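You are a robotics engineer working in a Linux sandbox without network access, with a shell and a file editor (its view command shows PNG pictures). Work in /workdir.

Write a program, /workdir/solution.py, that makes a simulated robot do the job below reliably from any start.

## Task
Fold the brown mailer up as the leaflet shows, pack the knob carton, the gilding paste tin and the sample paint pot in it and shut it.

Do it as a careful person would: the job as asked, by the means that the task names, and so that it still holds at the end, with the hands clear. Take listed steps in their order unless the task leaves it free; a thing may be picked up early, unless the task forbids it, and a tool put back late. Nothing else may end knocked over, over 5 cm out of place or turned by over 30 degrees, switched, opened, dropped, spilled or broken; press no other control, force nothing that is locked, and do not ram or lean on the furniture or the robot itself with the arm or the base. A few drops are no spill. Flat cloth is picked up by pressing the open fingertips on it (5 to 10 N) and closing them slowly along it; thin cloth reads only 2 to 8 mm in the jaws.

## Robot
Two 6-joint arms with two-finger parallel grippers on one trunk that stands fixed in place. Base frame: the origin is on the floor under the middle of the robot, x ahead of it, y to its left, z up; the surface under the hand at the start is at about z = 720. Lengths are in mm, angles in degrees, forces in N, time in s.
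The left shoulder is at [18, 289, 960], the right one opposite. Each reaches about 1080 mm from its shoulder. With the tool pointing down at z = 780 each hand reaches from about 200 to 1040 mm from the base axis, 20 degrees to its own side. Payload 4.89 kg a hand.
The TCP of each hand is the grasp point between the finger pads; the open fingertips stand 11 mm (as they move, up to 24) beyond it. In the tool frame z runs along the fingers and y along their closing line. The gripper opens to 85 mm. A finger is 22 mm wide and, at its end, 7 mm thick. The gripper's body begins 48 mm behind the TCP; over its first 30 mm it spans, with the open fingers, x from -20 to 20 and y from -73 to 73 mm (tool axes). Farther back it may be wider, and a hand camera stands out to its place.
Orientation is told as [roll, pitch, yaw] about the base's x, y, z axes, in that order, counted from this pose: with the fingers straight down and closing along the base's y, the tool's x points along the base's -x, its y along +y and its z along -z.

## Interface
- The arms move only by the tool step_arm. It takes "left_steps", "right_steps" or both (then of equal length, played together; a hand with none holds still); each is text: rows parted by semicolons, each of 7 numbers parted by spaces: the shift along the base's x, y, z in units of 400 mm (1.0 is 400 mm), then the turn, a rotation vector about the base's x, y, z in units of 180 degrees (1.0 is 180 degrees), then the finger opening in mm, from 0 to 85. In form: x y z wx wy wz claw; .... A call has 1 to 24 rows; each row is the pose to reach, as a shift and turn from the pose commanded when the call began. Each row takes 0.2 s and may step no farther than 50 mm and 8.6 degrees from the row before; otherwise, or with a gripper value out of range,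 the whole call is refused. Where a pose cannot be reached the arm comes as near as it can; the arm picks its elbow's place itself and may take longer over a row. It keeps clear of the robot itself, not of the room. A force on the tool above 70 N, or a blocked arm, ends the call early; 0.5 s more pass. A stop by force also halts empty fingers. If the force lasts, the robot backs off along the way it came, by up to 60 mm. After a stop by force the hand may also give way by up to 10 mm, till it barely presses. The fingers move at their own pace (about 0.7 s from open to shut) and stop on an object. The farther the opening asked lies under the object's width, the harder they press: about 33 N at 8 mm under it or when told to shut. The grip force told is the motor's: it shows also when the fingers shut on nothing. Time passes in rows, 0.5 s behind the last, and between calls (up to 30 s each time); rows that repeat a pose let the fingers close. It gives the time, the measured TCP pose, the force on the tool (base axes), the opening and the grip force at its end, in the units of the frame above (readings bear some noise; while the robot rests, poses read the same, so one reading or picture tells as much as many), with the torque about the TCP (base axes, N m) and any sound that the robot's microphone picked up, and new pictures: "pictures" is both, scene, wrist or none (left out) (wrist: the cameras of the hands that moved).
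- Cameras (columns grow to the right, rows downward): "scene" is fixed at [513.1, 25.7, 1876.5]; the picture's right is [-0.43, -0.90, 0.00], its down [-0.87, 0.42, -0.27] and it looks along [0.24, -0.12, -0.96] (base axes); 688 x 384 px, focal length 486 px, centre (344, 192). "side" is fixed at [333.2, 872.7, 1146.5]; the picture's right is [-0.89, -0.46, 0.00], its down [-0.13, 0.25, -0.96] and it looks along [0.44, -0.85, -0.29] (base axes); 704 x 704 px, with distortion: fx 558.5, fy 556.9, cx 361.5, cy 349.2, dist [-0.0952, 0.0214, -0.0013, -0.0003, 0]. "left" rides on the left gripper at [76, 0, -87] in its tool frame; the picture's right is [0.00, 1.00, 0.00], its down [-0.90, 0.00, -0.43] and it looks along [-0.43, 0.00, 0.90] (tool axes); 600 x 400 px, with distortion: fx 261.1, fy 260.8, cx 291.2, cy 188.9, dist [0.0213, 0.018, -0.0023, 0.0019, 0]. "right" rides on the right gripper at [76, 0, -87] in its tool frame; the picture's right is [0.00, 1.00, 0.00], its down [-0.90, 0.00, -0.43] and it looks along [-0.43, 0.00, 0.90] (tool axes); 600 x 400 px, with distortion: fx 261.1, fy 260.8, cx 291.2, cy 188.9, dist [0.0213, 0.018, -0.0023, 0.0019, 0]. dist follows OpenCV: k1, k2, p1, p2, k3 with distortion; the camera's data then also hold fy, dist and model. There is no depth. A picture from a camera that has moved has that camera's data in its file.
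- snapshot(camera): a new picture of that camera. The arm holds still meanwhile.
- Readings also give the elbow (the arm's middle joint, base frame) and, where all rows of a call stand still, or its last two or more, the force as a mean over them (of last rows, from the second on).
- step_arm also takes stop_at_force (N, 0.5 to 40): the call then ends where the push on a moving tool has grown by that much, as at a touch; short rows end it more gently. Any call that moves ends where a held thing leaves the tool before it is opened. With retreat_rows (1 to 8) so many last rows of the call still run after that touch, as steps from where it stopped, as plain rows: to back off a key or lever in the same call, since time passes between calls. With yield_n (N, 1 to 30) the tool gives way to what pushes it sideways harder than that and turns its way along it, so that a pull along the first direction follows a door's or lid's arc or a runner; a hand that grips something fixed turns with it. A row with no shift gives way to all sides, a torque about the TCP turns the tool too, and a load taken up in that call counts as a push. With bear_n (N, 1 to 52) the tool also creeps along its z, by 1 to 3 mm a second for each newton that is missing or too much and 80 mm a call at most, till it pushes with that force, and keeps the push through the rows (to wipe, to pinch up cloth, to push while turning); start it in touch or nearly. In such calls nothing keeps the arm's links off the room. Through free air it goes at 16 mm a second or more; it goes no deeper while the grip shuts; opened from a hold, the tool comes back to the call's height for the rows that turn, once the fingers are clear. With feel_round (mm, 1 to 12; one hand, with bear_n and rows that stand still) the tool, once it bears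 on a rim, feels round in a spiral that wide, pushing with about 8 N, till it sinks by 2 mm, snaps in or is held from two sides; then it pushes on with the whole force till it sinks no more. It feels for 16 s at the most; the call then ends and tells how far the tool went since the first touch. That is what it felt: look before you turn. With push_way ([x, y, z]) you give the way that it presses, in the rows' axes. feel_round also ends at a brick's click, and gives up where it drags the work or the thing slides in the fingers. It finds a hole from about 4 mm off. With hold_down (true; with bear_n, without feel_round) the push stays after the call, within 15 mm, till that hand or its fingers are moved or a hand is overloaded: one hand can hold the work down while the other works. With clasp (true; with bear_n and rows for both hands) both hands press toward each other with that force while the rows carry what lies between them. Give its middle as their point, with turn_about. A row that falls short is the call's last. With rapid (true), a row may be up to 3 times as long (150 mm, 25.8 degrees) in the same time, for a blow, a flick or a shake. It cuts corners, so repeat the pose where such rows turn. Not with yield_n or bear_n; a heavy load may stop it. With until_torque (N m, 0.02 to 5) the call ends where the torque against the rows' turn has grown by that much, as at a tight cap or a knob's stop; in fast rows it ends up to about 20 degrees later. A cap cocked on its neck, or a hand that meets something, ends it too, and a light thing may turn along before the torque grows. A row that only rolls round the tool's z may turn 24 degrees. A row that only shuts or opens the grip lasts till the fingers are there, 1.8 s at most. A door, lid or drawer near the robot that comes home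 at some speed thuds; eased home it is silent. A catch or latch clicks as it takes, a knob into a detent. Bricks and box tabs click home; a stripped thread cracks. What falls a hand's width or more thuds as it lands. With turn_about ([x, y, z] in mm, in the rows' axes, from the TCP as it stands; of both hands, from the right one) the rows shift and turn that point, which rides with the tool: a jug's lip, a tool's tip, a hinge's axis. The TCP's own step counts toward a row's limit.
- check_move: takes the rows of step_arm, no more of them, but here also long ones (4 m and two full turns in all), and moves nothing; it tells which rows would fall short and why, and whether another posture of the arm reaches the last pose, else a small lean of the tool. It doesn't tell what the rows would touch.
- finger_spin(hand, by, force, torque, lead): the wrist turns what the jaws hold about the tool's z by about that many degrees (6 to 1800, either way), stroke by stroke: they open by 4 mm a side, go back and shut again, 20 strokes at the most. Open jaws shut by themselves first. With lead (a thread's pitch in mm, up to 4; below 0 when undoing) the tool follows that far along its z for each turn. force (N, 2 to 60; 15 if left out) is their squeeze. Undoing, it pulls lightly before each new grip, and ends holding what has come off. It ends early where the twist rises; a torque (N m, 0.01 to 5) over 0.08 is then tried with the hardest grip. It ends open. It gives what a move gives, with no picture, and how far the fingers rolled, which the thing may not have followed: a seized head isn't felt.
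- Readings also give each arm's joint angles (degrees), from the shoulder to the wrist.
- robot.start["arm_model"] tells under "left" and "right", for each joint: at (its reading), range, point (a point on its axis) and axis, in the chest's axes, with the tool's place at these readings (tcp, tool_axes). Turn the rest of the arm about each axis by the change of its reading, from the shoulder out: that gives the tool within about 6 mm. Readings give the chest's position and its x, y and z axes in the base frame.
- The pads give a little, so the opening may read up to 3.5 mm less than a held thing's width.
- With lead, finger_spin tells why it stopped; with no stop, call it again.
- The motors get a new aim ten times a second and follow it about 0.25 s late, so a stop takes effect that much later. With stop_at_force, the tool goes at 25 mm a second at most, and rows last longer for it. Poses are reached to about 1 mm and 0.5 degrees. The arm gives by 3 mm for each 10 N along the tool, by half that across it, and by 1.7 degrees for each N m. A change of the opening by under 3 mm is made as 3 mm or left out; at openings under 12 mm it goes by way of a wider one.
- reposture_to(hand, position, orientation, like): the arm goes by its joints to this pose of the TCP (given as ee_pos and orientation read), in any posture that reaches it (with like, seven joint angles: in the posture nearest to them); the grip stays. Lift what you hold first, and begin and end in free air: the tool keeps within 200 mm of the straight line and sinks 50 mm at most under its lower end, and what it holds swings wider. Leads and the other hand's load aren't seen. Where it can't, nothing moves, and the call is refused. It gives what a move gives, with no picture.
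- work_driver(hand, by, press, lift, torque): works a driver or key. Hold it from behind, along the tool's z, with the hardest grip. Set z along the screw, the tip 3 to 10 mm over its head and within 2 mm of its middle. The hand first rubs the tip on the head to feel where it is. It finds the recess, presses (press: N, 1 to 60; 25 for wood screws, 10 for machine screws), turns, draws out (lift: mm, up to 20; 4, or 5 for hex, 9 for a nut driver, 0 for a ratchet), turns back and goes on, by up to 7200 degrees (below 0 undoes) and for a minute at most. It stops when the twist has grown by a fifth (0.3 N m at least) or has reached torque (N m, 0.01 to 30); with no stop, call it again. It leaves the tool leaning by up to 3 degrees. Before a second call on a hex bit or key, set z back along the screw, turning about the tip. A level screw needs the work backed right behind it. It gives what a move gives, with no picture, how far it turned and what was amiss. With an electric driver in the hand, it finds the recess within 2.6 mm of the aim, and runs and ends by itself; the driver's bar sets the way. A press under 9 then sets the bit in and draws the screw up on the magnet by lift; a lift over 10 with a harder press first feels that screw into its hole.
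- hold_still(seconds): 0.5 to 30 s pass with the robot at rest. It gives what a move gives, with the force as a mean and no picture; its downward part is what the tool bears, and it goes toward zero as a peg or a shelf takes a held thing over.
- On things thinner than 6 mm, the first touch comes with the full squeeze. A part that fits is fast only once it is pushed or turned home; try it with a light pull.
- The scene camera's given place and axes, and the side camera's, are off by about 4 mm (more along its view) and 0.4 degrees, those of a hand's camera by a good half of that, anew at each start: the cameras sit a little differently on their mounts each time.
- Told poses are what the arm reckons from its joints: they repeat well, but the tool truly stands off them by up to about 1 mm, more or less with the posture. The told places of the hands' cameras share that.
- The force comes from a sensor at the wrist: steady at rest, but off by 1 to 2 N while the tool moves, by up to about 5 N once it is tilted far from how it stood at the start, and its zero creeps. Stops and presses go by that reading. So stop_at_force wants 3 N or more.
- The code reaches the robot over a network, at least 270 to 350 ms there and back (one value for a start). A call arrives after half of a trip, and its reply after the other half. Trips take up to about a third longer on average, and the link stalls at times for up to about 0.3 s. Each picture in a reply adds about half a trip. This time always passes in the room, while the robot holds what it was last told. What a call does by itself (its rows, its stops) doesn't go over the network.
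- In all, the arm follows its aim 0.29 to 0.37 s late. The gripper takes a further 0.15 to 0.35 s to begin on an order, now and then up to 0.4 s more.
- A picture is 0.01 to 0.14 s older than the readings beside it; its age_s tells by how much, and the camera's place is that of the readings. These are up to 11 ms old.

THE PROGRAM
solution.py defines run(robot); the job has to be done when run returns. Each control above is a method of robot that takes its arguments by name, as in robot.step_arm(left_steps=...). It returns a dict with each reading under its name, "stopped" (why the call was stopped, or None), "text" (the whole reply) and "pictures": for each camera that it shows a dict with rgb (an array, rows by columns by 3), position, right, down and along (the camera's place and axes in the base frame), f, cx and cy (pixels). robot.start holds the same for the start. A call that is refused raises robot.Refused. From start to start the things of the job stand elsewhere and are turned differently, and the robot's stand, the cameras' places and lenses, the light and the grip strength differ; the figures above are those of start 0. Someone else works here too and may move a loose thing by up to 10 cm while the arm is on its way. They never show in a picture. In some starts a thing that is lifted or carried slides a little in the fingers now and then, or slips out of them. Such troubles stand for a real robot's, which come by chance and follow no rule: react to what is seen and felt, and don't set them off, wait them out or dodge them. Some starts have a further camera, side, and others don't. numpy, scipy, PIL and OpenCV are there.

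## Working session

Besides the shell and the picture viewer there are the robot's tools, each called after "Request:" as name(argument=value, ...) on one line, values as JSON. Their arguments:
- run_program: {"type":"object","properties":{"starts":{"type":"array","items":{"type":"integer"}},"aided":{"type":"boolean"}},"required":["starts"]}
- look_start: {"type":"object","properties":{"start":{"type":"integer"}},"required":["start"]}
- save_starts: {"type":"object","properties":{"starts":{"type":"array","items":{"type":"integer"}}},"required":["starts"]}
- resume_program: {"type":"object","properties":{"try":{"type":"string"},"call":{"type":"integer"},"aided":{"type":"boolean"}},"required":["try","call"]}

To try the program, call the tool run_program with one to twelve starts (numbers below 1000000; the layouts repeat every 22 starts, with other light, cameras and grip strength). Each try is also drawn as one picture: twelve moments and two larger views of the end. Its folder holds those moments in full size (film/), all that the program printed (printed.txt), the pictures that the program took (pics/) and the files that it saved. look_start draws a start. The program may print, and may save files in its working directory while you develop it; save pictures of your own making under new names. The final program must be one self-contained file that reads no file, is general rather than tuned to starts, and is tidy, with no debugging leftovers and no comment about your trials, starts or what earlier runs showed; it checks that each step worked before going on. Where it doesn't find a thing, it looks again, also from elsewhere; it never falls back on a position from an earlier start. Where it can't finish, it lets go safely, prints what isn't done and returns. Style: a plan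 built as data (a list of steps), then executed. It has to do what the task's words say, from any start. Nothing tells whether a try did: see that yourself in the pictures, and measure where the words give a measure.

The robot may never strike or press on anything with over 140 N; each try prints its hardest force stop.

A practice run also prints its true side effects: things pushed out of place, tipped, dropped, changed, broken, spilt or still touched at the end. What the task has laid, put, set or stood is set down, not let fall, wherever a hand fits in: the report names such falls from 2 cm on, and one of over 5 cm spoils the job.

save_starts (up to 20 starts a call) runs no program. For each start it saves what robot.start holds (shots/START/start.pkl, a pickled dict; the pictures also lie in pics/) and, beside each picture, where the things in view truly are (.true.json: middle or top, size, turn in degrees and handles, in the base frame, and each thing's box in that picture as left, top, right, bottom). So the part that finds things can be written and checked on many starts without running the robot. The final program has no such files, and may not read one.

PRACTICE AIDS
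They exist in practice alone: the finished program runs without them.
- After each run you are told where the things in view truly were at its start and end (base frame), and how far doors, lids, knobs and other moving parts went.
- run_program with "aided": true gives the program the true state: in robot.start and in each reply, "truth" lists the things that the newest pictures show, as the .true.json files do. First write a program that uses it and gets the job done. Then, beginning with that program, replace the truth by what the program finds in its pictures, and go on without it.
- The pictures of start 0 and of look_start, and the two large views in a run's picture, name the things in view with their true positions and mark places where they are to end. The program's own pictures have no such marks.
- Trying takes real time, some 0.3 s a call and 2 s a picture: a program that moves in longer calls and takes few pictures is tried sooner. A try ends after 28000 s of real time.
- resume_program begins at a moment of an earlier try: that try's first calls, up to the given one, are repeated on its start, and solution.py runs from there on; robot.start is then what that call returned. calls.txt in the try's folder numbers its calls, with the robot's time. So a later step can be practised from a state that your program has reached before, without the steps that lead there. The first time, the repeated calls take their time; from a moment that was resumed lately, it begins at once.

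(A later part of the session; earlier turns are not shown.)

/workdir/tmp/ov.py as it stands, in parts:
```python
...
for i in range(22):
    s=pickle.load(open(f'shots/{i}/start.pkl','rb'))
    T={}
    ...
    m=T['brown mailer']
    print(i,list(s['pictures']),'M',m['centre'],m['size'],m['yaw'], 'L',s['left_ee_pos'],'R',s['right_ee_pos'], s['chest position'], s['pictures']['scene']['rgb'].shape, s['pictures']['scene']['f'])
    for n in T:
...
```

View /workdir/tmp/ov0.png

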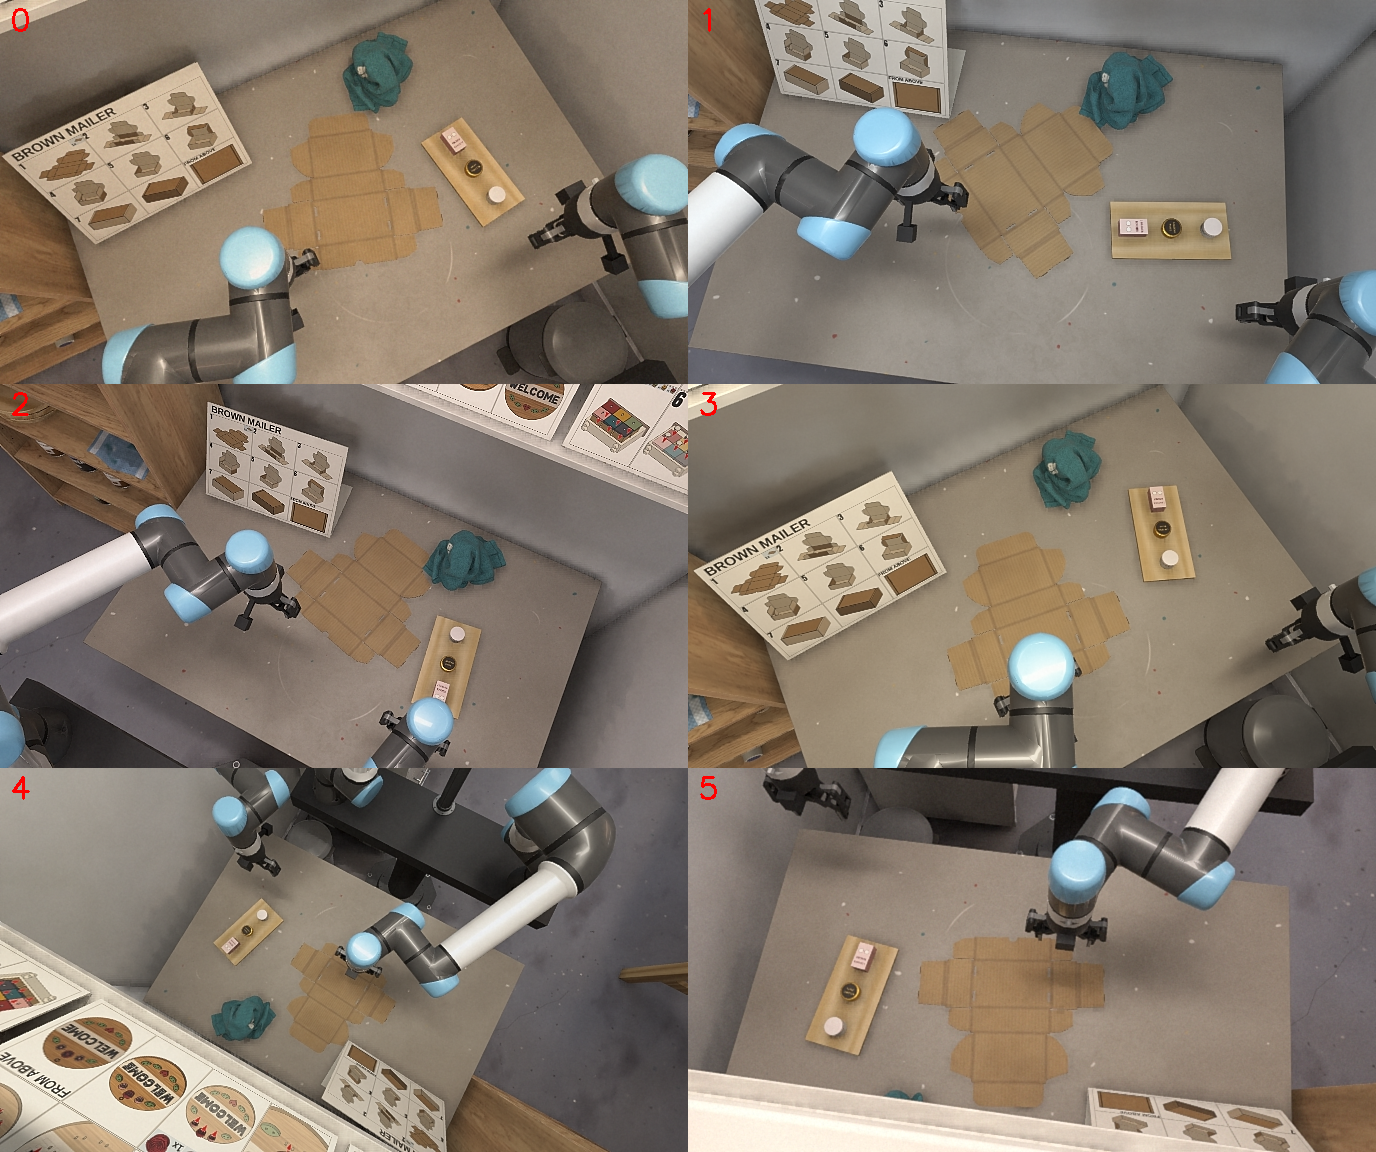

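View /workdir/tmp/ov1.png

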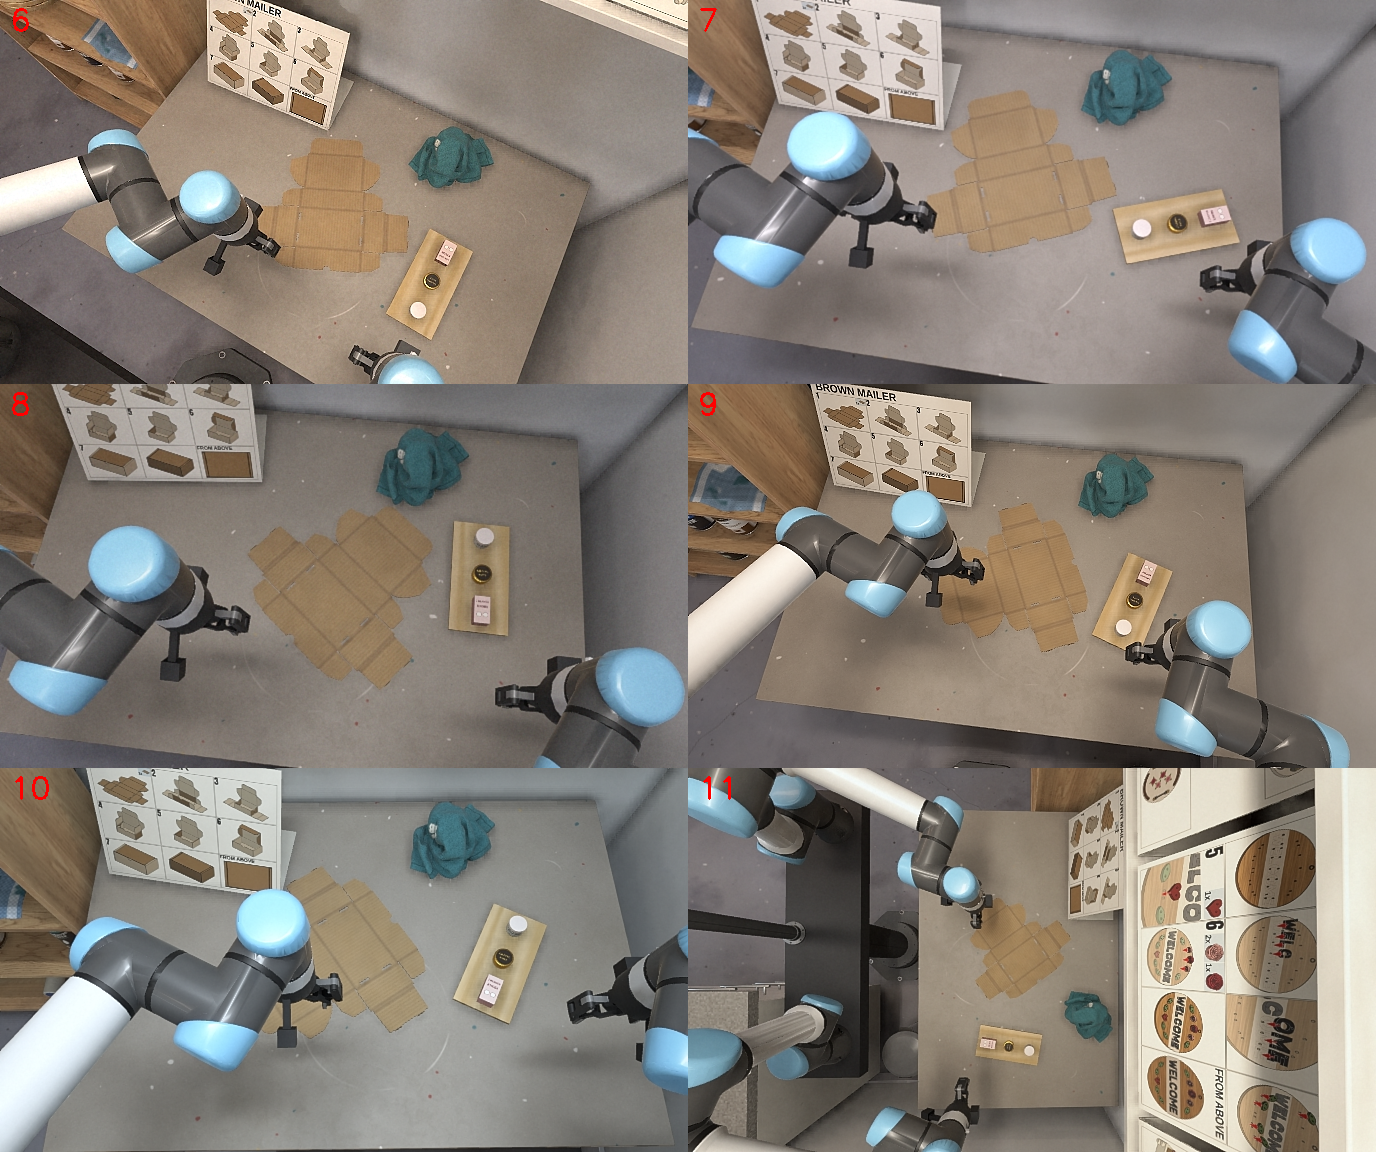

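View /workdir/tmp/ov2.png

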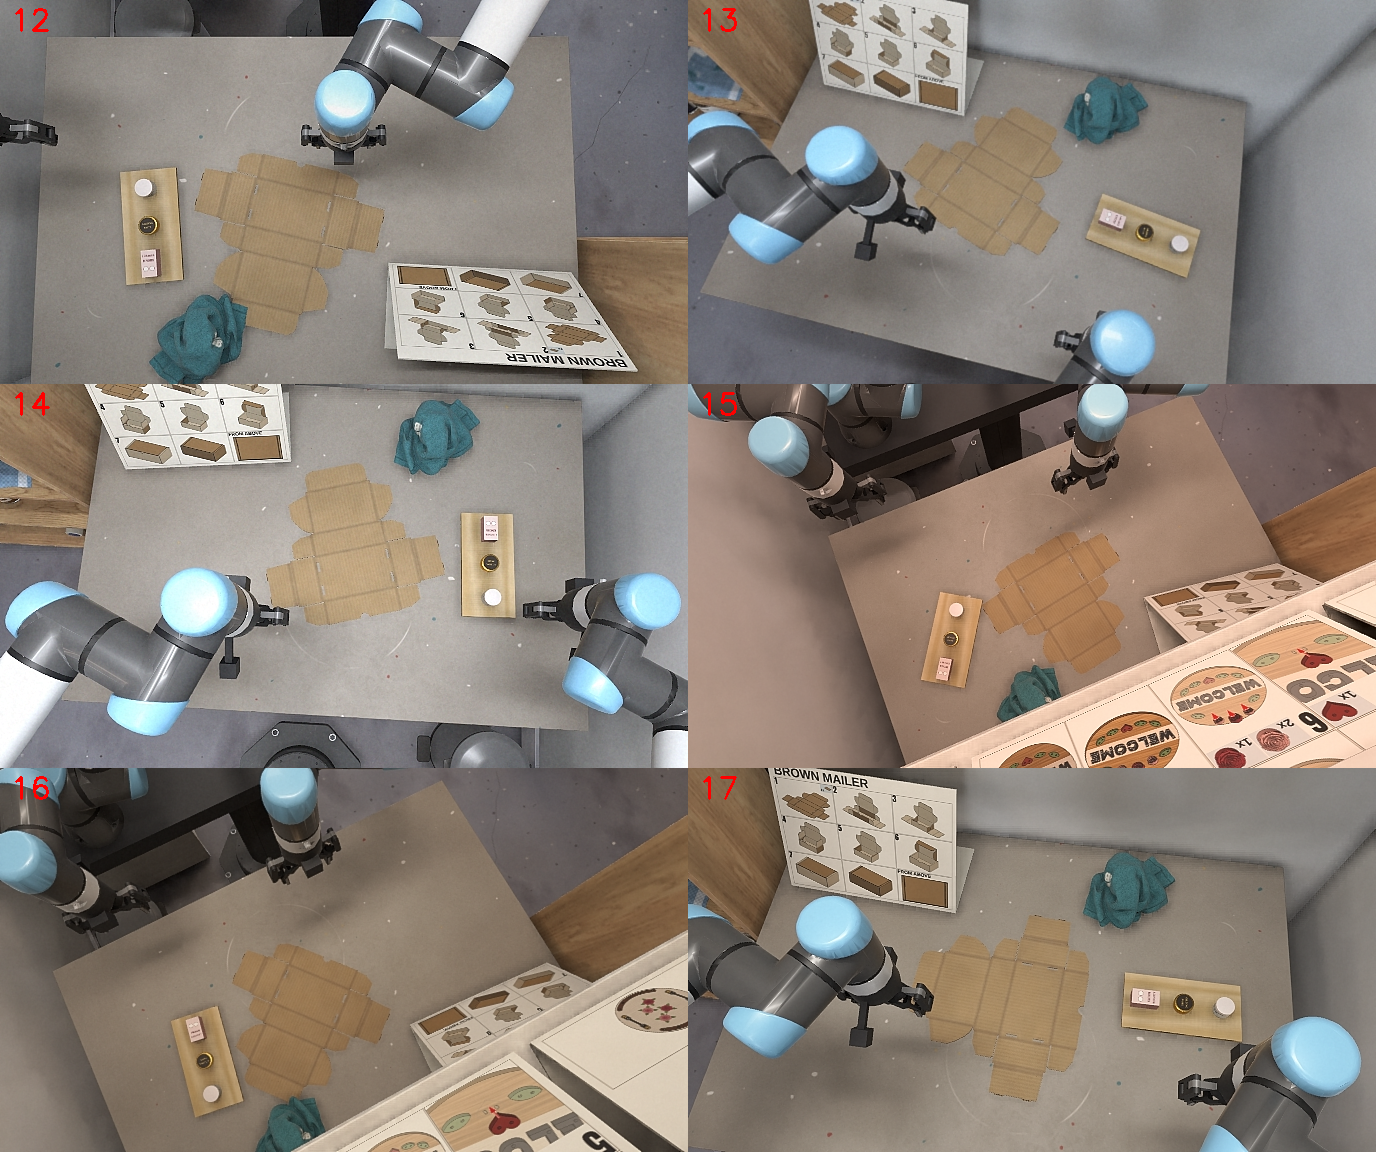

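View /workdir/tmp/ov3.png

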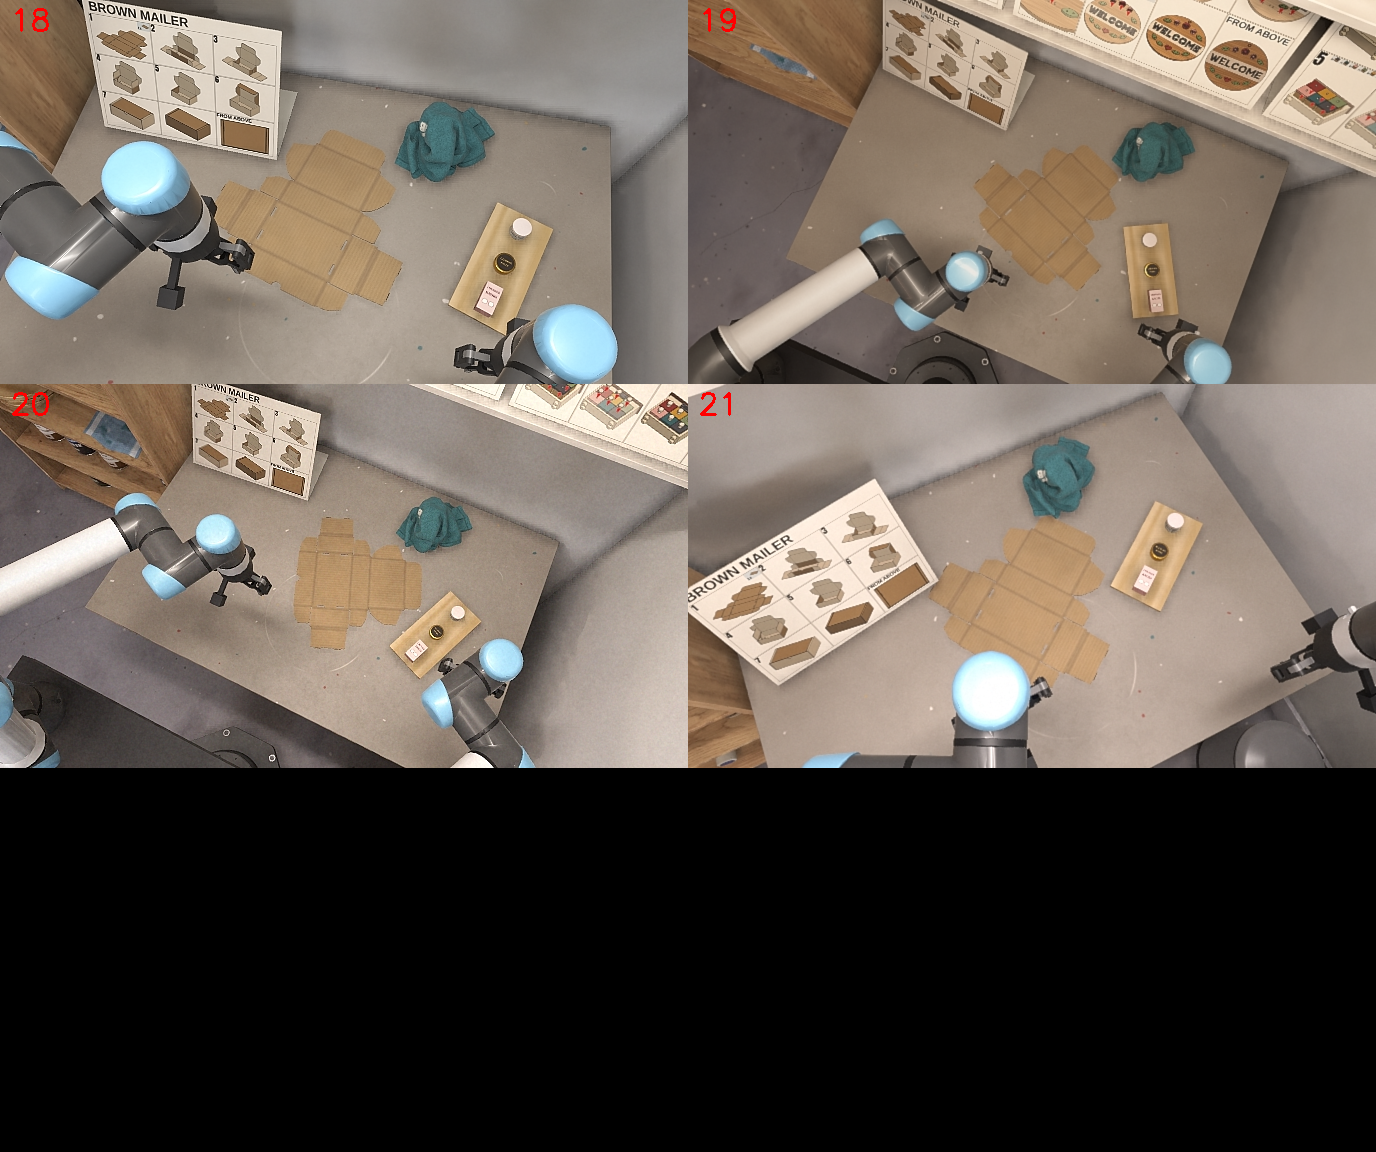

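```bash
cd /workdir; cat > tmp/geo.py <<'E'
import pickle, json, numpy as np, cv2, glob
def ray(p,uv):
    K=np.array([[p['f'],0,p['cx']],[0,p.get('fy',p['f']),p['cy']],[0,0,1]])
    n=cv2.undistortPoints(np.array(uv,float).reshape(-1,1,2),K,np.array(p.get('dist',np.zeros(5)),float)).reshape(-1,2)
    return n[:,:1]*np.array(p['right'])+n[:,1:]*np.array(p['down'])+np.array(p['along'])
def onz(p,uv,z=720):
    d=ray(p,uv); o=np.array(p['position'])
    return o+d*((z-o[2])/d[:,2:])
def proj(p,P):
    P=np.array(P,float); sh=P.shape[:-1]
    d=P.reshape(-1,3)-np.array(p['position'])
    z=d@np.array(p['along']); x=d@np.array(p['right'])/z; y=d@np.array(p['down'])/z
    k=p.get('dist',np.zeros(5)); r2=x*x+y*y
    g=1+k[0]*r2+k[1]*r2*r2+k[4]*r2**3
    xd=x*g+2*k[2]*x*y+k[3]*(r2+2*x*x); yd=y*g+k[2]*(r2+2*y*y)+2*k[3]*x*y
    uv=np.stack([xd*p['f']+p['cx'],yd*p.get('fy',p['f'])+p['cy']],-1)
    uv[z<=1]=-1e4
    return uv.reshape(sh+(2,))
def ortho(p,x0,x1,y0,y1,z=720,s=1.0):
    xs=np.arange(x1,x0,-s); ys=np.arange(y1,y0,-s)
    X,Y=np.meshgrid(xs,ys,indexing='ij')
    uv=proj(p,np.stack([X,Y,X*0+z],-1)).astype(np.float32)
    return cv2.remap(p['rgb'],uv[...,0],uv[...,1],cv2.INTER_CUBIC)
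def load(f):
    p=json.load(open(f.replace('.png','.json'))); p['rgb']=cv2.imread(f)[:,:,::-1].copy(); return p
E
cat > tmp/ov2.py <<'E'
import sys; sys.path.insert(0,'tmp')
from geo import *
ims=[]
for i in range(22):
    s=pickle.load(open(f'shots/{i}/start.pkl','rb'))
    im=ortho(s['pictures']['scene'],300,1300,-900,600,s=4)[:,:,::-1].copy()
    for x in range(300,1300,100): cv2.line(im,(0,(1300-x)//4),(375,(1300-x)//4),(0,255,255) if x%500==0 else (90,90,90),1)
    for y in range(-900,600,100): cv2.line(im,((600-y)//4,0),((600-y)//4,250),(0,255,255) if y%500==0 else (90,90,90),1)
    cv2.putText(im,str(i),(10,30),0,1,(0,0,255),2)
    ims.append(im)
ims+=[im*0]*2
cv2.imwrite('tmp/o.png',np.vstack([np.hstack(ims[j*4:j*4+4]) for j in range(6)]))
s=pickle.load(open(f'shots/0/start.pkl','rb'))
print(onz(s['pictures']['scene'],[(96,243),(253,162)]))
E
python3 tmp/ov2.py
```

```text
[[946.22849579 477.81924177 720.        ]
 [973.42864718  58.88721227 720.        ]]
```

View /workdir/tmp/o.png

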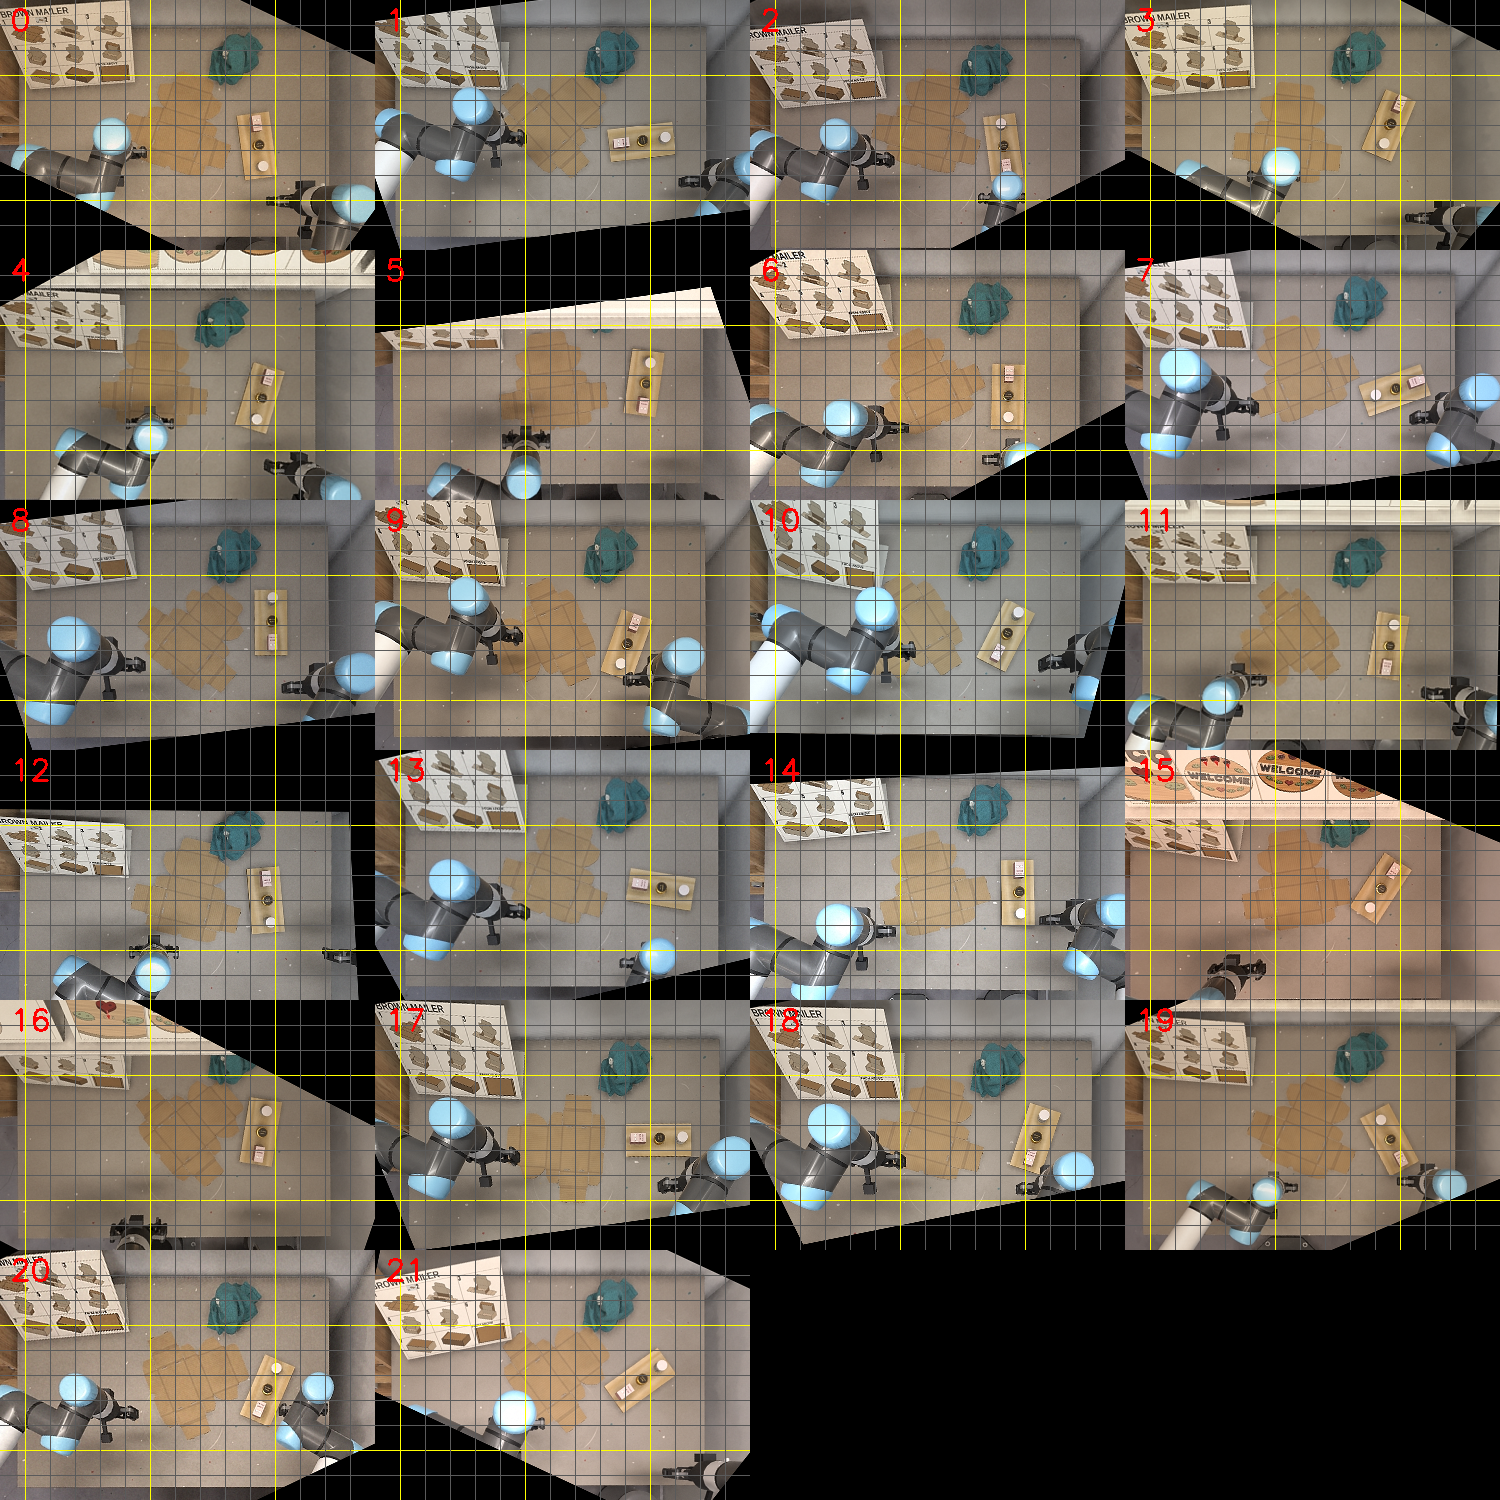

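```bash
cd /workdir; cat > tmp/base.py <<'E'
import numpy as np, cv2, pickle
from scipy.spatial.transform import Rotation as Rot
R0=np.diag([-1.,1,-1])
def rpy(r,p,y): return Rot.from_euler('xyz',[r,p,y],degrees=True).as_matrix()@R0
def rot(axis,deg):
    a=np.array(axis,float); return Rot.from_rotvec(a/np.linalg.norm(a)*np.radians(deg)).as_matrix()
class Bot:
    def __init__(s,robot):
        s.r=robot; s.last=robot.start
        s.cmd={h:s.meas(h) for h in('left','right')}
        s.grip={h:min(85,s.last[h+'_gripper_width']) for h in('left','right')}
    def meas(s,h): return np.array(s.last[h+'_ee_pos'],float), rpy(*s.last[h+'_orientation'])
    def F(s,h): return np.array(s.last[h+'_contact_force'],float)
    def interp(s,h,wps,v,w):
        p,R=s.cmd[h]; g=s.grip[h]; out=[]
        for wp in wps:
            p1=p if wp[0] is None else np.array(wp[0],float); R1=R if len(wp)<2 or wp[1] is None else wp[1]
            g=g if len(wp)<3 or wp[2] is None else wp[2]
            rv=Rot.from_matrix(R1@R.T).as_rotvec()
            n=max(1,int(np.ceil(max(np.linalg.norm(p1-p)/v,np.degrees(np.linalg.norm(rv))/w)-1e-6)))
            for i in range(1,n+1): out.append((p+(p1-p)*i/n,Rot.from_rotvec(rv*i/n).as_matrix()@R,g))
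            p,R=p1,R1
        return out
    def go(s,left=None,right=None,v=40,w=8,pictures=None,**kw):
        rows={h:s.interp(h,x,v,w) for h,x in(('left',left),('right',right)) if x}
        n=max(map(len,rows.values()))
        for h in rows: rows[h]+=[rows[h][-1]]*(n-len(rows[h]))
        for k in range(0,n,24):
            a=dict(kw)
            for h in rows:
                p0,Q=s.cmd[h]
                a[h+'_steps']='; '.join(' '.join('%.5f'%x for x in[*((p-p0)/400),*(Rot.from_matrix(R@Q.T).as_rotvec()/np.pi),g]) for p,R,g in rows[h][k:k+24])
            if pictures and k+24>=n: a['pictures']=pictures
            s.last=s.r.step_arm(**a)
            for h in rows:
                p,R,g=rows[h][k:k+24][-1]; s.cmd[h]=(p,R); s.grip[h]=g
            s.say(rows)
            if s.last['stopped']:
                for h in rows: s.cmd[h]=s.meas(h)
                break
        return s.last
    def say(s,hs):
        L=s.last
        for h in hs: print('t%.1f'%L['time'],h[0],L[h+'_ee_pos'],L[h+'_orientation'],'err',np.round(s.meas(h)[0]-s.cmd[h][0],1),'F',L[h+'_contact_force'],'w',L[h+'_gripper_width'],L[h+'_grasp_force'],L['stopped'] or '',L.get('sound',''))
    def snap(s,*cams):
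        for c in cams: r=s.r.snapshot(camera=c)
        return r
E
cat > tmp/p1.py <<'E'
def run(robot):
    b=Bot(robot)
    b.go(left=[((760,270,930),rpy(0,-35,0))],pictures='wrist')
    print(b.last['text']); print(b.last.keys())
    for y in (370,270,170):
        for x,z in ((880,830),(930,920)):
            b.go(left=[((x,y,z),rpy(0,-45,0))],pictures='wrist')
    b.go(left=[((760,170,930),rpy(0,0,0))])
    for x,y in ((760,0),(760,-200),(900,-150)):
        b.go(left=[((x,y,820),rpy(0,15,0))],pictures='wrist')
    b.go(left=[((900,-150,950),rpy(0,20,0))],pictures='wrist')
    b.go(left=[((600,-150,800),rpy(0,0,0),0),(None,),(None,),(None,),(None,)],pictures='both')
    b.go(left=[((500,-150,760),rpy(0,0,0),0)])
    b.go(left=[((500,-150,700),)],v=4,stop_at_force=5,pictures='both')
    print(b.last['text'])
    b.last=robot.hold_still(seconds=1); b.say(['left'])
    b.go(left=[(b.cmd['left'][0]+[0,0,30],)])
E
cat tmp/base.py tmp/p1.py > solution.py
```

```text
(no output)
```

Request:
run_program(starts=[0], aided=true)

```text
start 0: the program ran to its end; ended at 35 s after 17 calls; force stops 1, the hardest at 102 N; side effects: none; picture: runs/003_start0/film.png
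truly, at the start (base frame, mm): brown mailer middle [739.0, -103.0, 721.0], turned -107.0 degrees; knob carton middle [803.0, -414.0, 743.0], turned 97.0 degrees; brown mailer inside top [743.0, -104.0, 723.0], turned -107.0 degrees; gilding paste tin middle [719.0, -425.0, 739.0], turned 97.0 degrees; sample paint pot middle [635.0, -436.0, 745.0], turned 97.0 degrees; brown mailer left front ear middle [693.0, 32.0, 721.0], turned to -0.0 degrees (shut 90.0, open 0.0); brown mailer left wall top middle [785.0, 45.0, 721.0], turned to 0.0 degrees (shut 90.0, open 0.0); brown mailer left inner wall middle [795.0, 75.0, 721.0], turned to 0.0 degrees (shut 90.0, open 0.0); brown mailer left outer wall middle [776.0, 14.0, 721.0], turned to -0.0 degrees (shut 90.0, open 0.0); brown mailer front wall middle [658.0, -78.0, 721.0], turned to 0.0 degrees (shut 90.0, open 0.0); brown mailer right inner wall middle [683.0, -281.0, 721.0], turned to 0.0 degrees (shut 90.0, open 0.0); brown mailer left back ear middle [854.0, -19.0, 721.0], turned to 0.0 degrees (shut 90.0, open 0.0); order board middle [719.0, -425.0, 724.0], turned 97.0 degrees; brown mailer right wall top middle [692.0, -251.0, 721.0], turned to 0.0 degrees (shut 90.0, open 0.0); brown mailer right front ear middle [624.0, -187.0, 721.0], turned to -0.0 degrees (shut 90.0, open 0.0); brown mailer right outer wall middle [702.0, -220.0, 721.0], turned to -0.0 degrees (shut 90.0, open 0.0)
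truly, at the end (base frame, mm): brown mailer middle [739.0, -103.0, 721.0], turned -107.0 degrees; knob carton middle [803.0, -414.0, 743.0], turned 97.0 degrees; brown mailer inside top [743.0, -104.0, 723.0], turned -107.0 degrees; gilding paste tin middle [719.0, -425.0, 739.0], turned 97.0 degrees; sample paint pot middle [635.0, -436.0, 745.0], turned 97.0 degrees; brown mailer right front ear middle [624.0, -187.0, 721.0], turned to -0.0 degrees (shut 90.0, open 0.0); brown mailer front wall middle [658.0, -78.0, 721.0], turned to 0.0 degrees (shut 90.0, open 0.0); brown mailer right outer wall middle [702.0, -220.0, 721.0], turned to -0.0 degrees (shut 90.0, open 0.0); brown mailer right wall top middle [692.0, -251.0, 721.0], turned to 0.0 degrees (shut 90.0, open 0.0); brown mailer right inner wall middle [683.0, -281.0, 721.0], turned to 0.0 degrees (shut 90.0, open 0.0); brown mailer left front ear middle [693.0, 32.0, 721.0], turned to -0.0 degrees (shut 90.0, open 0.0); brown mailer right back ear middle [785.0, -238.0, 721.0], turned to 0.0 degrees (shut 90.0, open 0.0); brown mailer left outer wall middle [776.0, 14.0, 721.0], turned to -0.0 degrees (shut 90.0, open 0.0); brown mailer back wall middle [821.0, -129.0, 721.0], turned to -0.0 degrees (shut 90.0, open 0.0); brown mailer left wall top middle [785.0, 45.0, 721.0], turned to 0.0 degrees (shut 90.0, open 0.0); order board middle [719.0, -425.0, 724.0], turned 97.0 degrees
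truly, parts that move: brown mailer left front ear turns from 90 (shut) to 0 (open) degrees: -0 at the start, -0 to -0 on the way, -0 at the end; brown mailer left wall top turns from 90 (shut) to 0 (open) degrees: 0 at the start, 0 to 0 on the way, 0 at the end; brown mailer left inner wall turns from 90 (shut) to 0 (open) degrees: 0 at the start, 0 to 0 on the way, 0 at the end; brown mailer left outer wall turns from 90 (shut) to 0 (open) degrees: -0 at the start, -0 to -0 on the way, -0 at the end; brown mailer front wall turns from 90 (shut) to 0 (open) degrees: 0 at the start, 0 to 0 on the way, 0 at the end; brown mailer right inner wall turns from 90 (shut) to 0 (open) degrees: 0 at the start, 0 to 0 on the way, 0 at the end; brown mailer left back ear turns from 90 (shut) to 0 (open) degrees: 0 at the start, 0 to 0 on the way, 0 at the end; brown mailer right wall top turns from 90 (shut) to 0 (open) degrees: 0 at the start, 0 to 0 on the way, 0 at the end
0.1, -45.1, -0.3] err [-0.3 -0.1  0.8] F [-2.5, 0.9, 0.6] w 85.2 0.1  
t14.2 l [929.8, 169.5, 919.7] [0.1, -45.0, -0.3] err [-0.2 -0.5 -0.3] F [-2.7, 0.7, -0.9] w 85.2 0.1  
t16.6 l [759.9, 169.6, 930.2] [-0.2, -0.4, -0.1] err [-0.1 -0.4  0.2] F [0.6, -0.3, -0.2] w 85.2 0.0  
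t19.0 l [758.9, -0.5, 820.0] [-0.2, 14.8, -0.2] err [-1.1 -0.5  0. ] F [0.9, -0.8, -0.1] w 85.2 0.1  
t20.9 l [758.5, -90.7, 819.7] [-0.2, 14.7, -0.2] err [ -1.5 109.3  -0.3] F [0.6, -0.4, 0.0] w 85.2 0.1  
t22.3 l [761.0, -88.8, 819.9] [-0.3, 14.6, -0.2] err [-1.39e+02  6.12e+01 -1.00e-01] F [0.2, -0.4, 0.4] w 85.2 0.0  
t23.8 l [759.2, -87.8, 830.1] [-0.2, 14.7, -0.2] err [-140.8   62.2 -119.9] F [0.6, -0.5, -0.3] w 85.2 0.1  
t26.9 l [537.5, -90.6, 744.4] [-1.2, -4.2, 0.2] err [-62.5  59.4 -55.6] F [0.0, 0.5, 2.9] w 0.0 20.1 stopped in row 9 (left hand): the force on the tool passed its limit at 102 N (the readings are from after the stop); the commanded pose is now the measured one 
t28.7 l [503.2, -149.9, 759.8] [-0.2, -0.4, 0.3] err [ 3.2  0.1 -0.2] F [0.5, 0.0, 0.7] w 0.0 20.3  
t31.0 l [504.0, -149.7, 743.5] [-0.2, -0.3, 0.3] err [ 4.   0.3 43.5] F [0.1, 0.0, 1.1] w 0.0 20.0 stopped in row 7 (left hand): the force on the tool changed by as much as was asked; the commanded pose now lies on the row's line, as far along as the tool got 
time: 31.0
left_ee_pos: [504.0, -149.7, 743.5]
left_orientation: [-0.2, -0.3, 0.3]
left_contact_force: [0.1, 0.0, 1.1]
left_ft_torque: [0.01, 0.01, 0.01]
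left_gripper_width: 0.0
left_grasp_force: 20.0
left_joint angles: [41.4, 47.9, 0.0, 83.8, 132.0, 90.0, 41.6]
left_elbow: [291.9, 205.7, 1245.0]
right_ee_pos: [502.7, -387.7, 1037.5]
right_orientation: [-0.1, 0.0, 0.0]
right_contact_force: [-0.4, 0.4, 0.1]
right_ft_torque: [-0.05, -0.06, -0.01]
right_gripper_width: 85.2
right_grasp_force: 0.1
right_joint angles: [-13.3, -7.4, 0.0, 112.5, 105.1, 90.1, -13.3]
right_elbow: [8.1, -400.0, 1380.9]
left joints allow a turn about the tool's z of: [210.0, -130.0]
chest position: [0.1, 0.0, 960.1]
chest axes: [[1.0, 0.0, 0.0], [0.0, 1.0, 0.0], [0.0, 0.0, 1.0]]
stops so far: 1, the hardest at 102 N
stopped in row 7 (left hand): the force on the tool changed by as much as was asked; the commanded pose now lies on the row's line, as far along as the tool got
t33.2 l [503.9, -149.7, 743.5] [-0.3, -0.4, 0.3] err [-0.1  0.   0. ] F [0.2, 0.2, 0.7] w 0.0 20.1  
t34.5 l [503.4, -149.5, 773.4] [-0.3, -0.4, 0.3] err [-0.6  0.2 -0.1] F [-0.2, -0.3, -0.6] w 0.0 19.7
```

```bash
cd /workdir; ls runs/003_start0 runs/003_start0/pics; head -c 5000 runs/003_start0/printed.txt; cat runs/003_start0/calls.txt | cut -c1-200
```

```text
runs/003_start0:
calls.txt
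film
film.png
pics
printed.txt
solution.py

runs/003_start0/pics:
000_left.json
000_left.png
000_right.json
000_right.png
000_scene.json
000_scene.png
000_side.json
000_side.png
001_left.json
001_left.png
002_left.json
002_left.png
003_left.json
003_left.png
005_left.json
005_left.png
006_left.json
006_left.png
007_left.json
007_left.png
009_left.json
009_left.png
011_left.json
011_left.png
013_left.json
013_left.png
014_left.json
014_left.png
015_left.json
015_left.png
016_left.json
016_left.png
016_scene.json
016_scene.png
018_left.json
018_left.png
018_scene.json
018_scene.png
t2.1 l [759.4, 269.7, 930.5] [-0.1, -34.8, -0.2] err [-0.6 -0.3  0.5] F [-2.4, 0.4, -0.2] w 85.2 0.1  
time: 2.1
left_ee_pos: [759.4, 269.7, 930.5]
left_orientation: [-0.1, -34.8, -0.2]
left_contact_force: [-2.4, 0.4, -0.2]
left_ft_torque: [-0.03, -0.37, 0.03]
left_gripper_width: 85.2
left_grasp_force: 0.1
left_joint angles: [1.6, 27.3, 0.0, 105.4, 167.4, 90.7, 1.1]
left_elbow: [254.9, 407.7, 1338.0]
right_ee_pos: [502.9, -387.5, 1037.5]
right_orientation: [-0.1, 0.0, 0.0]
right_contact_force: [-0.5, 0.1, -0.5]
right_ft_torque: [-0.02, -0.07, -0.01]
right_gripper_width: 85.2
right_grasp_force: 0.1
right_joint angles: [-13.3, -7.4, 0.0, 112.5, 105.1, 90.1, -13.3]
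right_elbow: [7.9, -400.9, 1380.7]
left joints allow a turn about the tool's z of: [170.0, -170.0]
chest position: [0.1, 0.1, 960.1]
chest axes: [[1.0, 0.0001, 0.0], [-0.0001, 1.0, -0.0001], [0.0, 0.0001, 1.0]]
dict_keys(['stopped', 'text', 'time', 'left_ee_pos', 'left_orientation', 'left_contact_force', 'left_ft_torque', 'left_gripper_width', 'left_grasp_force', 'left_joint angles', 'left_elbow', 'right_ee_pos', 'right_orientation', 'right_contact_force', 'right_ft_torque', 'right_gripper_width', 'right_grasp_force', 'right_joint angles', 'right_elbow', "left joints allow a turn about the tool's z of", 'chest position', 'chest axes', 'truth', 'pictures'])
t4.4 l [879.9, 370.0, 830.1] [0.0, -44.9, -0.3] err [-0.1  0.   0.1] F [-3.2, 0.3, 0.3] w 85.2 0.0  
t6.2 l [929.7, 369.8, 919.7] [0.1, -45.0, -0.3] err [-0.3 -0.2 -0.3] F [-3.1, 0.3, -0.9] w 85.2 0.0  
t8.3 l [879.4, 270.2, 830.2] [0.1, -45.1, -0.3] err [-0.6  0.2  0.2] F [-3.0, 0.6, -0.2] w 85.2 0.0  
t10.1 l [929.2, 269.9, 919.8] [0.1, -45.0, -0.3] err [-0.8 -0.1 -0.2] F [-3.0, 0.7, -0.4] w 85.2 0.0  
t12.4 l [879.7, 169.9, 830.8] [0.1, -45.1, -0.3] err [-0.3 -0.1  0.8] F [-2.5, 0.9, 0.6] w 85.2 0.1  
t14.2 l [929.8, 169.5, 919.7] [0.1, -45.0, -0.3] err [-0.2 -0.5 -0.3] F [-2.7, 0.7, -0.9] w 85.2 0.1  
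t16.6 l [759.9, 169.6, 930.2] [-0.2, -0.4, -0.1] err [-0.1 -0.4  0.2] F [0.6, -0.3, -0.2] w 85.2 0.0  
t19.0 l [758.9, -0.5, 820.0] [-0.2, 14.8, -0.2] err [-1.1 -0.5  0. ] F [0.9, -0.8, -0.1] w 85.2 0.1  
t20.9 l [758.5, -90.7, 819.7] [-0.2, 14.7, -0.2] err [ -1.5 109.3  -0.3] F [0.6, -0.4, 0.0] w 85.2 0.1  
t22.3 l [761.0, -88.8, 819.9] [-0.3, 14.6, -0.2] err [-1.39e+02  6.12e+01 -1.00e-01] F [0.2, -0.4, 0.4] w 85.2 0.0  
t23.8 l [759.2, -87.8, 830.1] [-0.2, 14.7, -0.2] err [-140.8   62.2 -119.9] F [0.6, -0.5, -0.3] w 85.2 0.1  
t26.9 l [537.5, -90.6, 744.4] [-1.2, -4.2, 0.2] err [-62.5  59.4 -55.6] F [0.0, 0.5, 2.9] w 0.0 20.1 stopped in row 9 (left hand): the force on the tool passed its limit at 102 N (the readings are from after the stop); the commanded pose is now the measured one 
t28.7 l [503.2, -149.9, 759.8] [-0.2, -0.4, 0.3] err [ 3.2  0.1 -0.2] F [0.5, 0.0, 0.7] w 0.0 20.3  
t31.0 l [504.0, -149.7, 743.5] [-0.2, -0.3, 0.3] err [ 4.   0.3 43.5] F [0.1, 0.0, 1.1] w 0.0 20.0 stopped in row 7 (left hand): the force on the tool changed by as much as was asked; the commanded pose now lies on the row's line, as far along as the tool got 
time: 31.0
left_ee_pos: [504.0, -149.7, 743.5]
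left_orientation: [-0.2, -0.3, 0.3]
left_contact_force: [0.1, 0.0, 1.1]
left_ft_torque: [0.01, 0.01, 0.01]
left_gripper_width: 0.0
left_grasp_force: 20.0
left_joint angles: [41.4, 47.9, 0.0, 83.8, 132.0, 90.0, 41.6]
left_elbow: [291.9, 205.7, 1245.0]
right_ee_pos: [502.7, -387.7, 1037.5]
right_orientation: [-0.1, 0.0, 0.0]
right_contact_force: [-0.4, 0.4, 0.1]
right_ft_torque: [-0.05, -0.06, -0.01]
right_gripper_width: 85.2
right_grasp_force: 0.1
right_joint angles: [-13.3, -7.4, 0.0, 112.5, 105.1, 90.1, -13.3]
right_elbow: [8.1, -400.0, 1380.9]
left joints allow a turn about the tool's z of: [210.0, -130.0]
chest position: [0.1, 0.0, 960.1]
chest axes: [[1.0, 0.0, 0.0], [0.0, 1.0, 0.0], [0.0, 0.0, 1.0]]
stops so far: 1, the hardest at 102 N
stopped in row 7 (left hand): the force on the tool changed by as much as was asked; the commanded pose now lies on the row's line, as far along as the tool got
t33.2 l [503.9, -149.7, 743.5] [-0.3, -0.4, 0.3] err [-0.1  0.   0. ] F [0.2, 0.2, 0.7] w 0.0 20.1  
t34.5 l [503.4, -149.5, 773.4] [-0.3, -0.4, 0.3] err [-0.6  0.2 -0.1] F [-0.2, -0.3, -0.6] w 0.0 19.7  
1 2.1 s step_arm
2 4.4 s step_arm
3 6.2 s step_arm
4 8.3 s step_arm
5 10.1 s step_arm
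6 12.4 s step_arm
7 14.2 s step_arm
8 16.6 s step_arm
9 19.0 s step_arm
10 20.9 s step_arm
11 22.3 s step_arm
12 23.8 s step_arm
13 26.9 s step_arm
14 28.7 s step_arm
15 31.0 s step_arm
16 33.2 s hold_still
17 34.5 s step_arm
```

View /workdir/runs/003_start0/film.png

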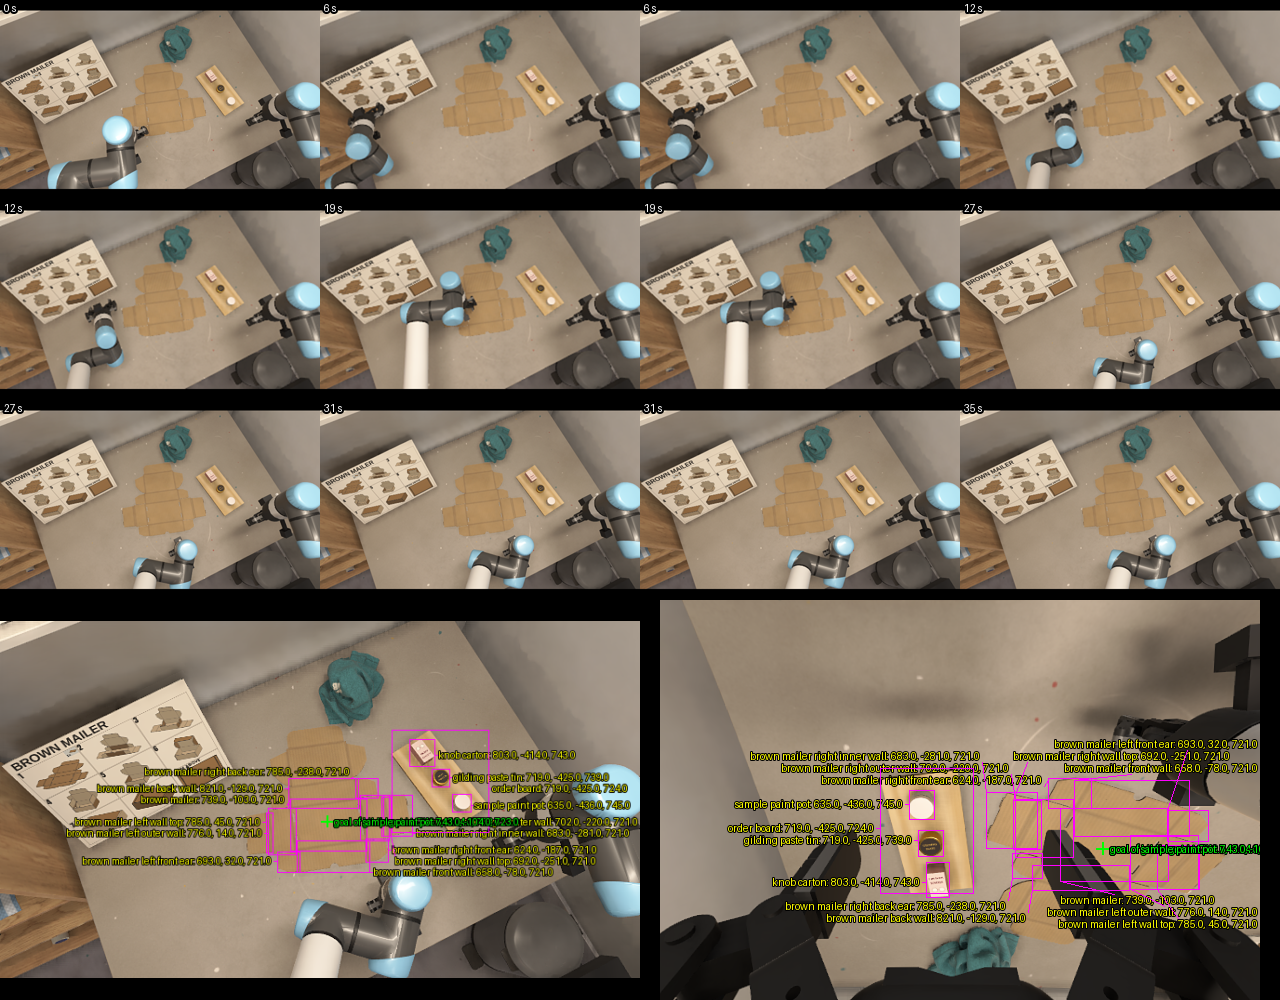

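```bash
cd /workdir; cat > tmp/mont.py <<'E'
import sys,cv2,numpy as np
out=sys.argv[1]; cols=int(sys.argv[2]); sc=float(sys.argv[3]); flip=int(sys.argv[4]); fs=sys.argv[5:]
ims=[]
for f in fs:
    im=cv2.imread(f)
    if flip: im=im[::-1,::-1].copy()
    im=cv2.resize(im,None,fx=sc,fy=sc,interpolation=cv2.INTER_CUBIC if sc>1 else cv2.INTER_AREA)
    cv2.putText(im,f.split('/')[-1][:-4],(5,16),0,0.55,(0,255,255),1); ims.append(im)
H=max(i.shape[0] for i in ims); W=max(i.shape[1] for i in ims)
ims=[np.pad(i,((0,H-i.shape[0]),(0,W-i.shape[1]),(0,0))) for i in ims]
while len(ims)%cols: ims.append(ims[0]*0)
cv2.imwrite(out,np.vstack([np.hstack(ims[j:j+cols]) for j in range(0,len(ims),cols)]))
E
P=runs/003_start0/pics; python3 tmp/mont.py tmp/m.png 2 1.3 1 $P/00{1,2,3,5,6,7,9}_left.png $P/011_left.png
```

```text
(no output)
```

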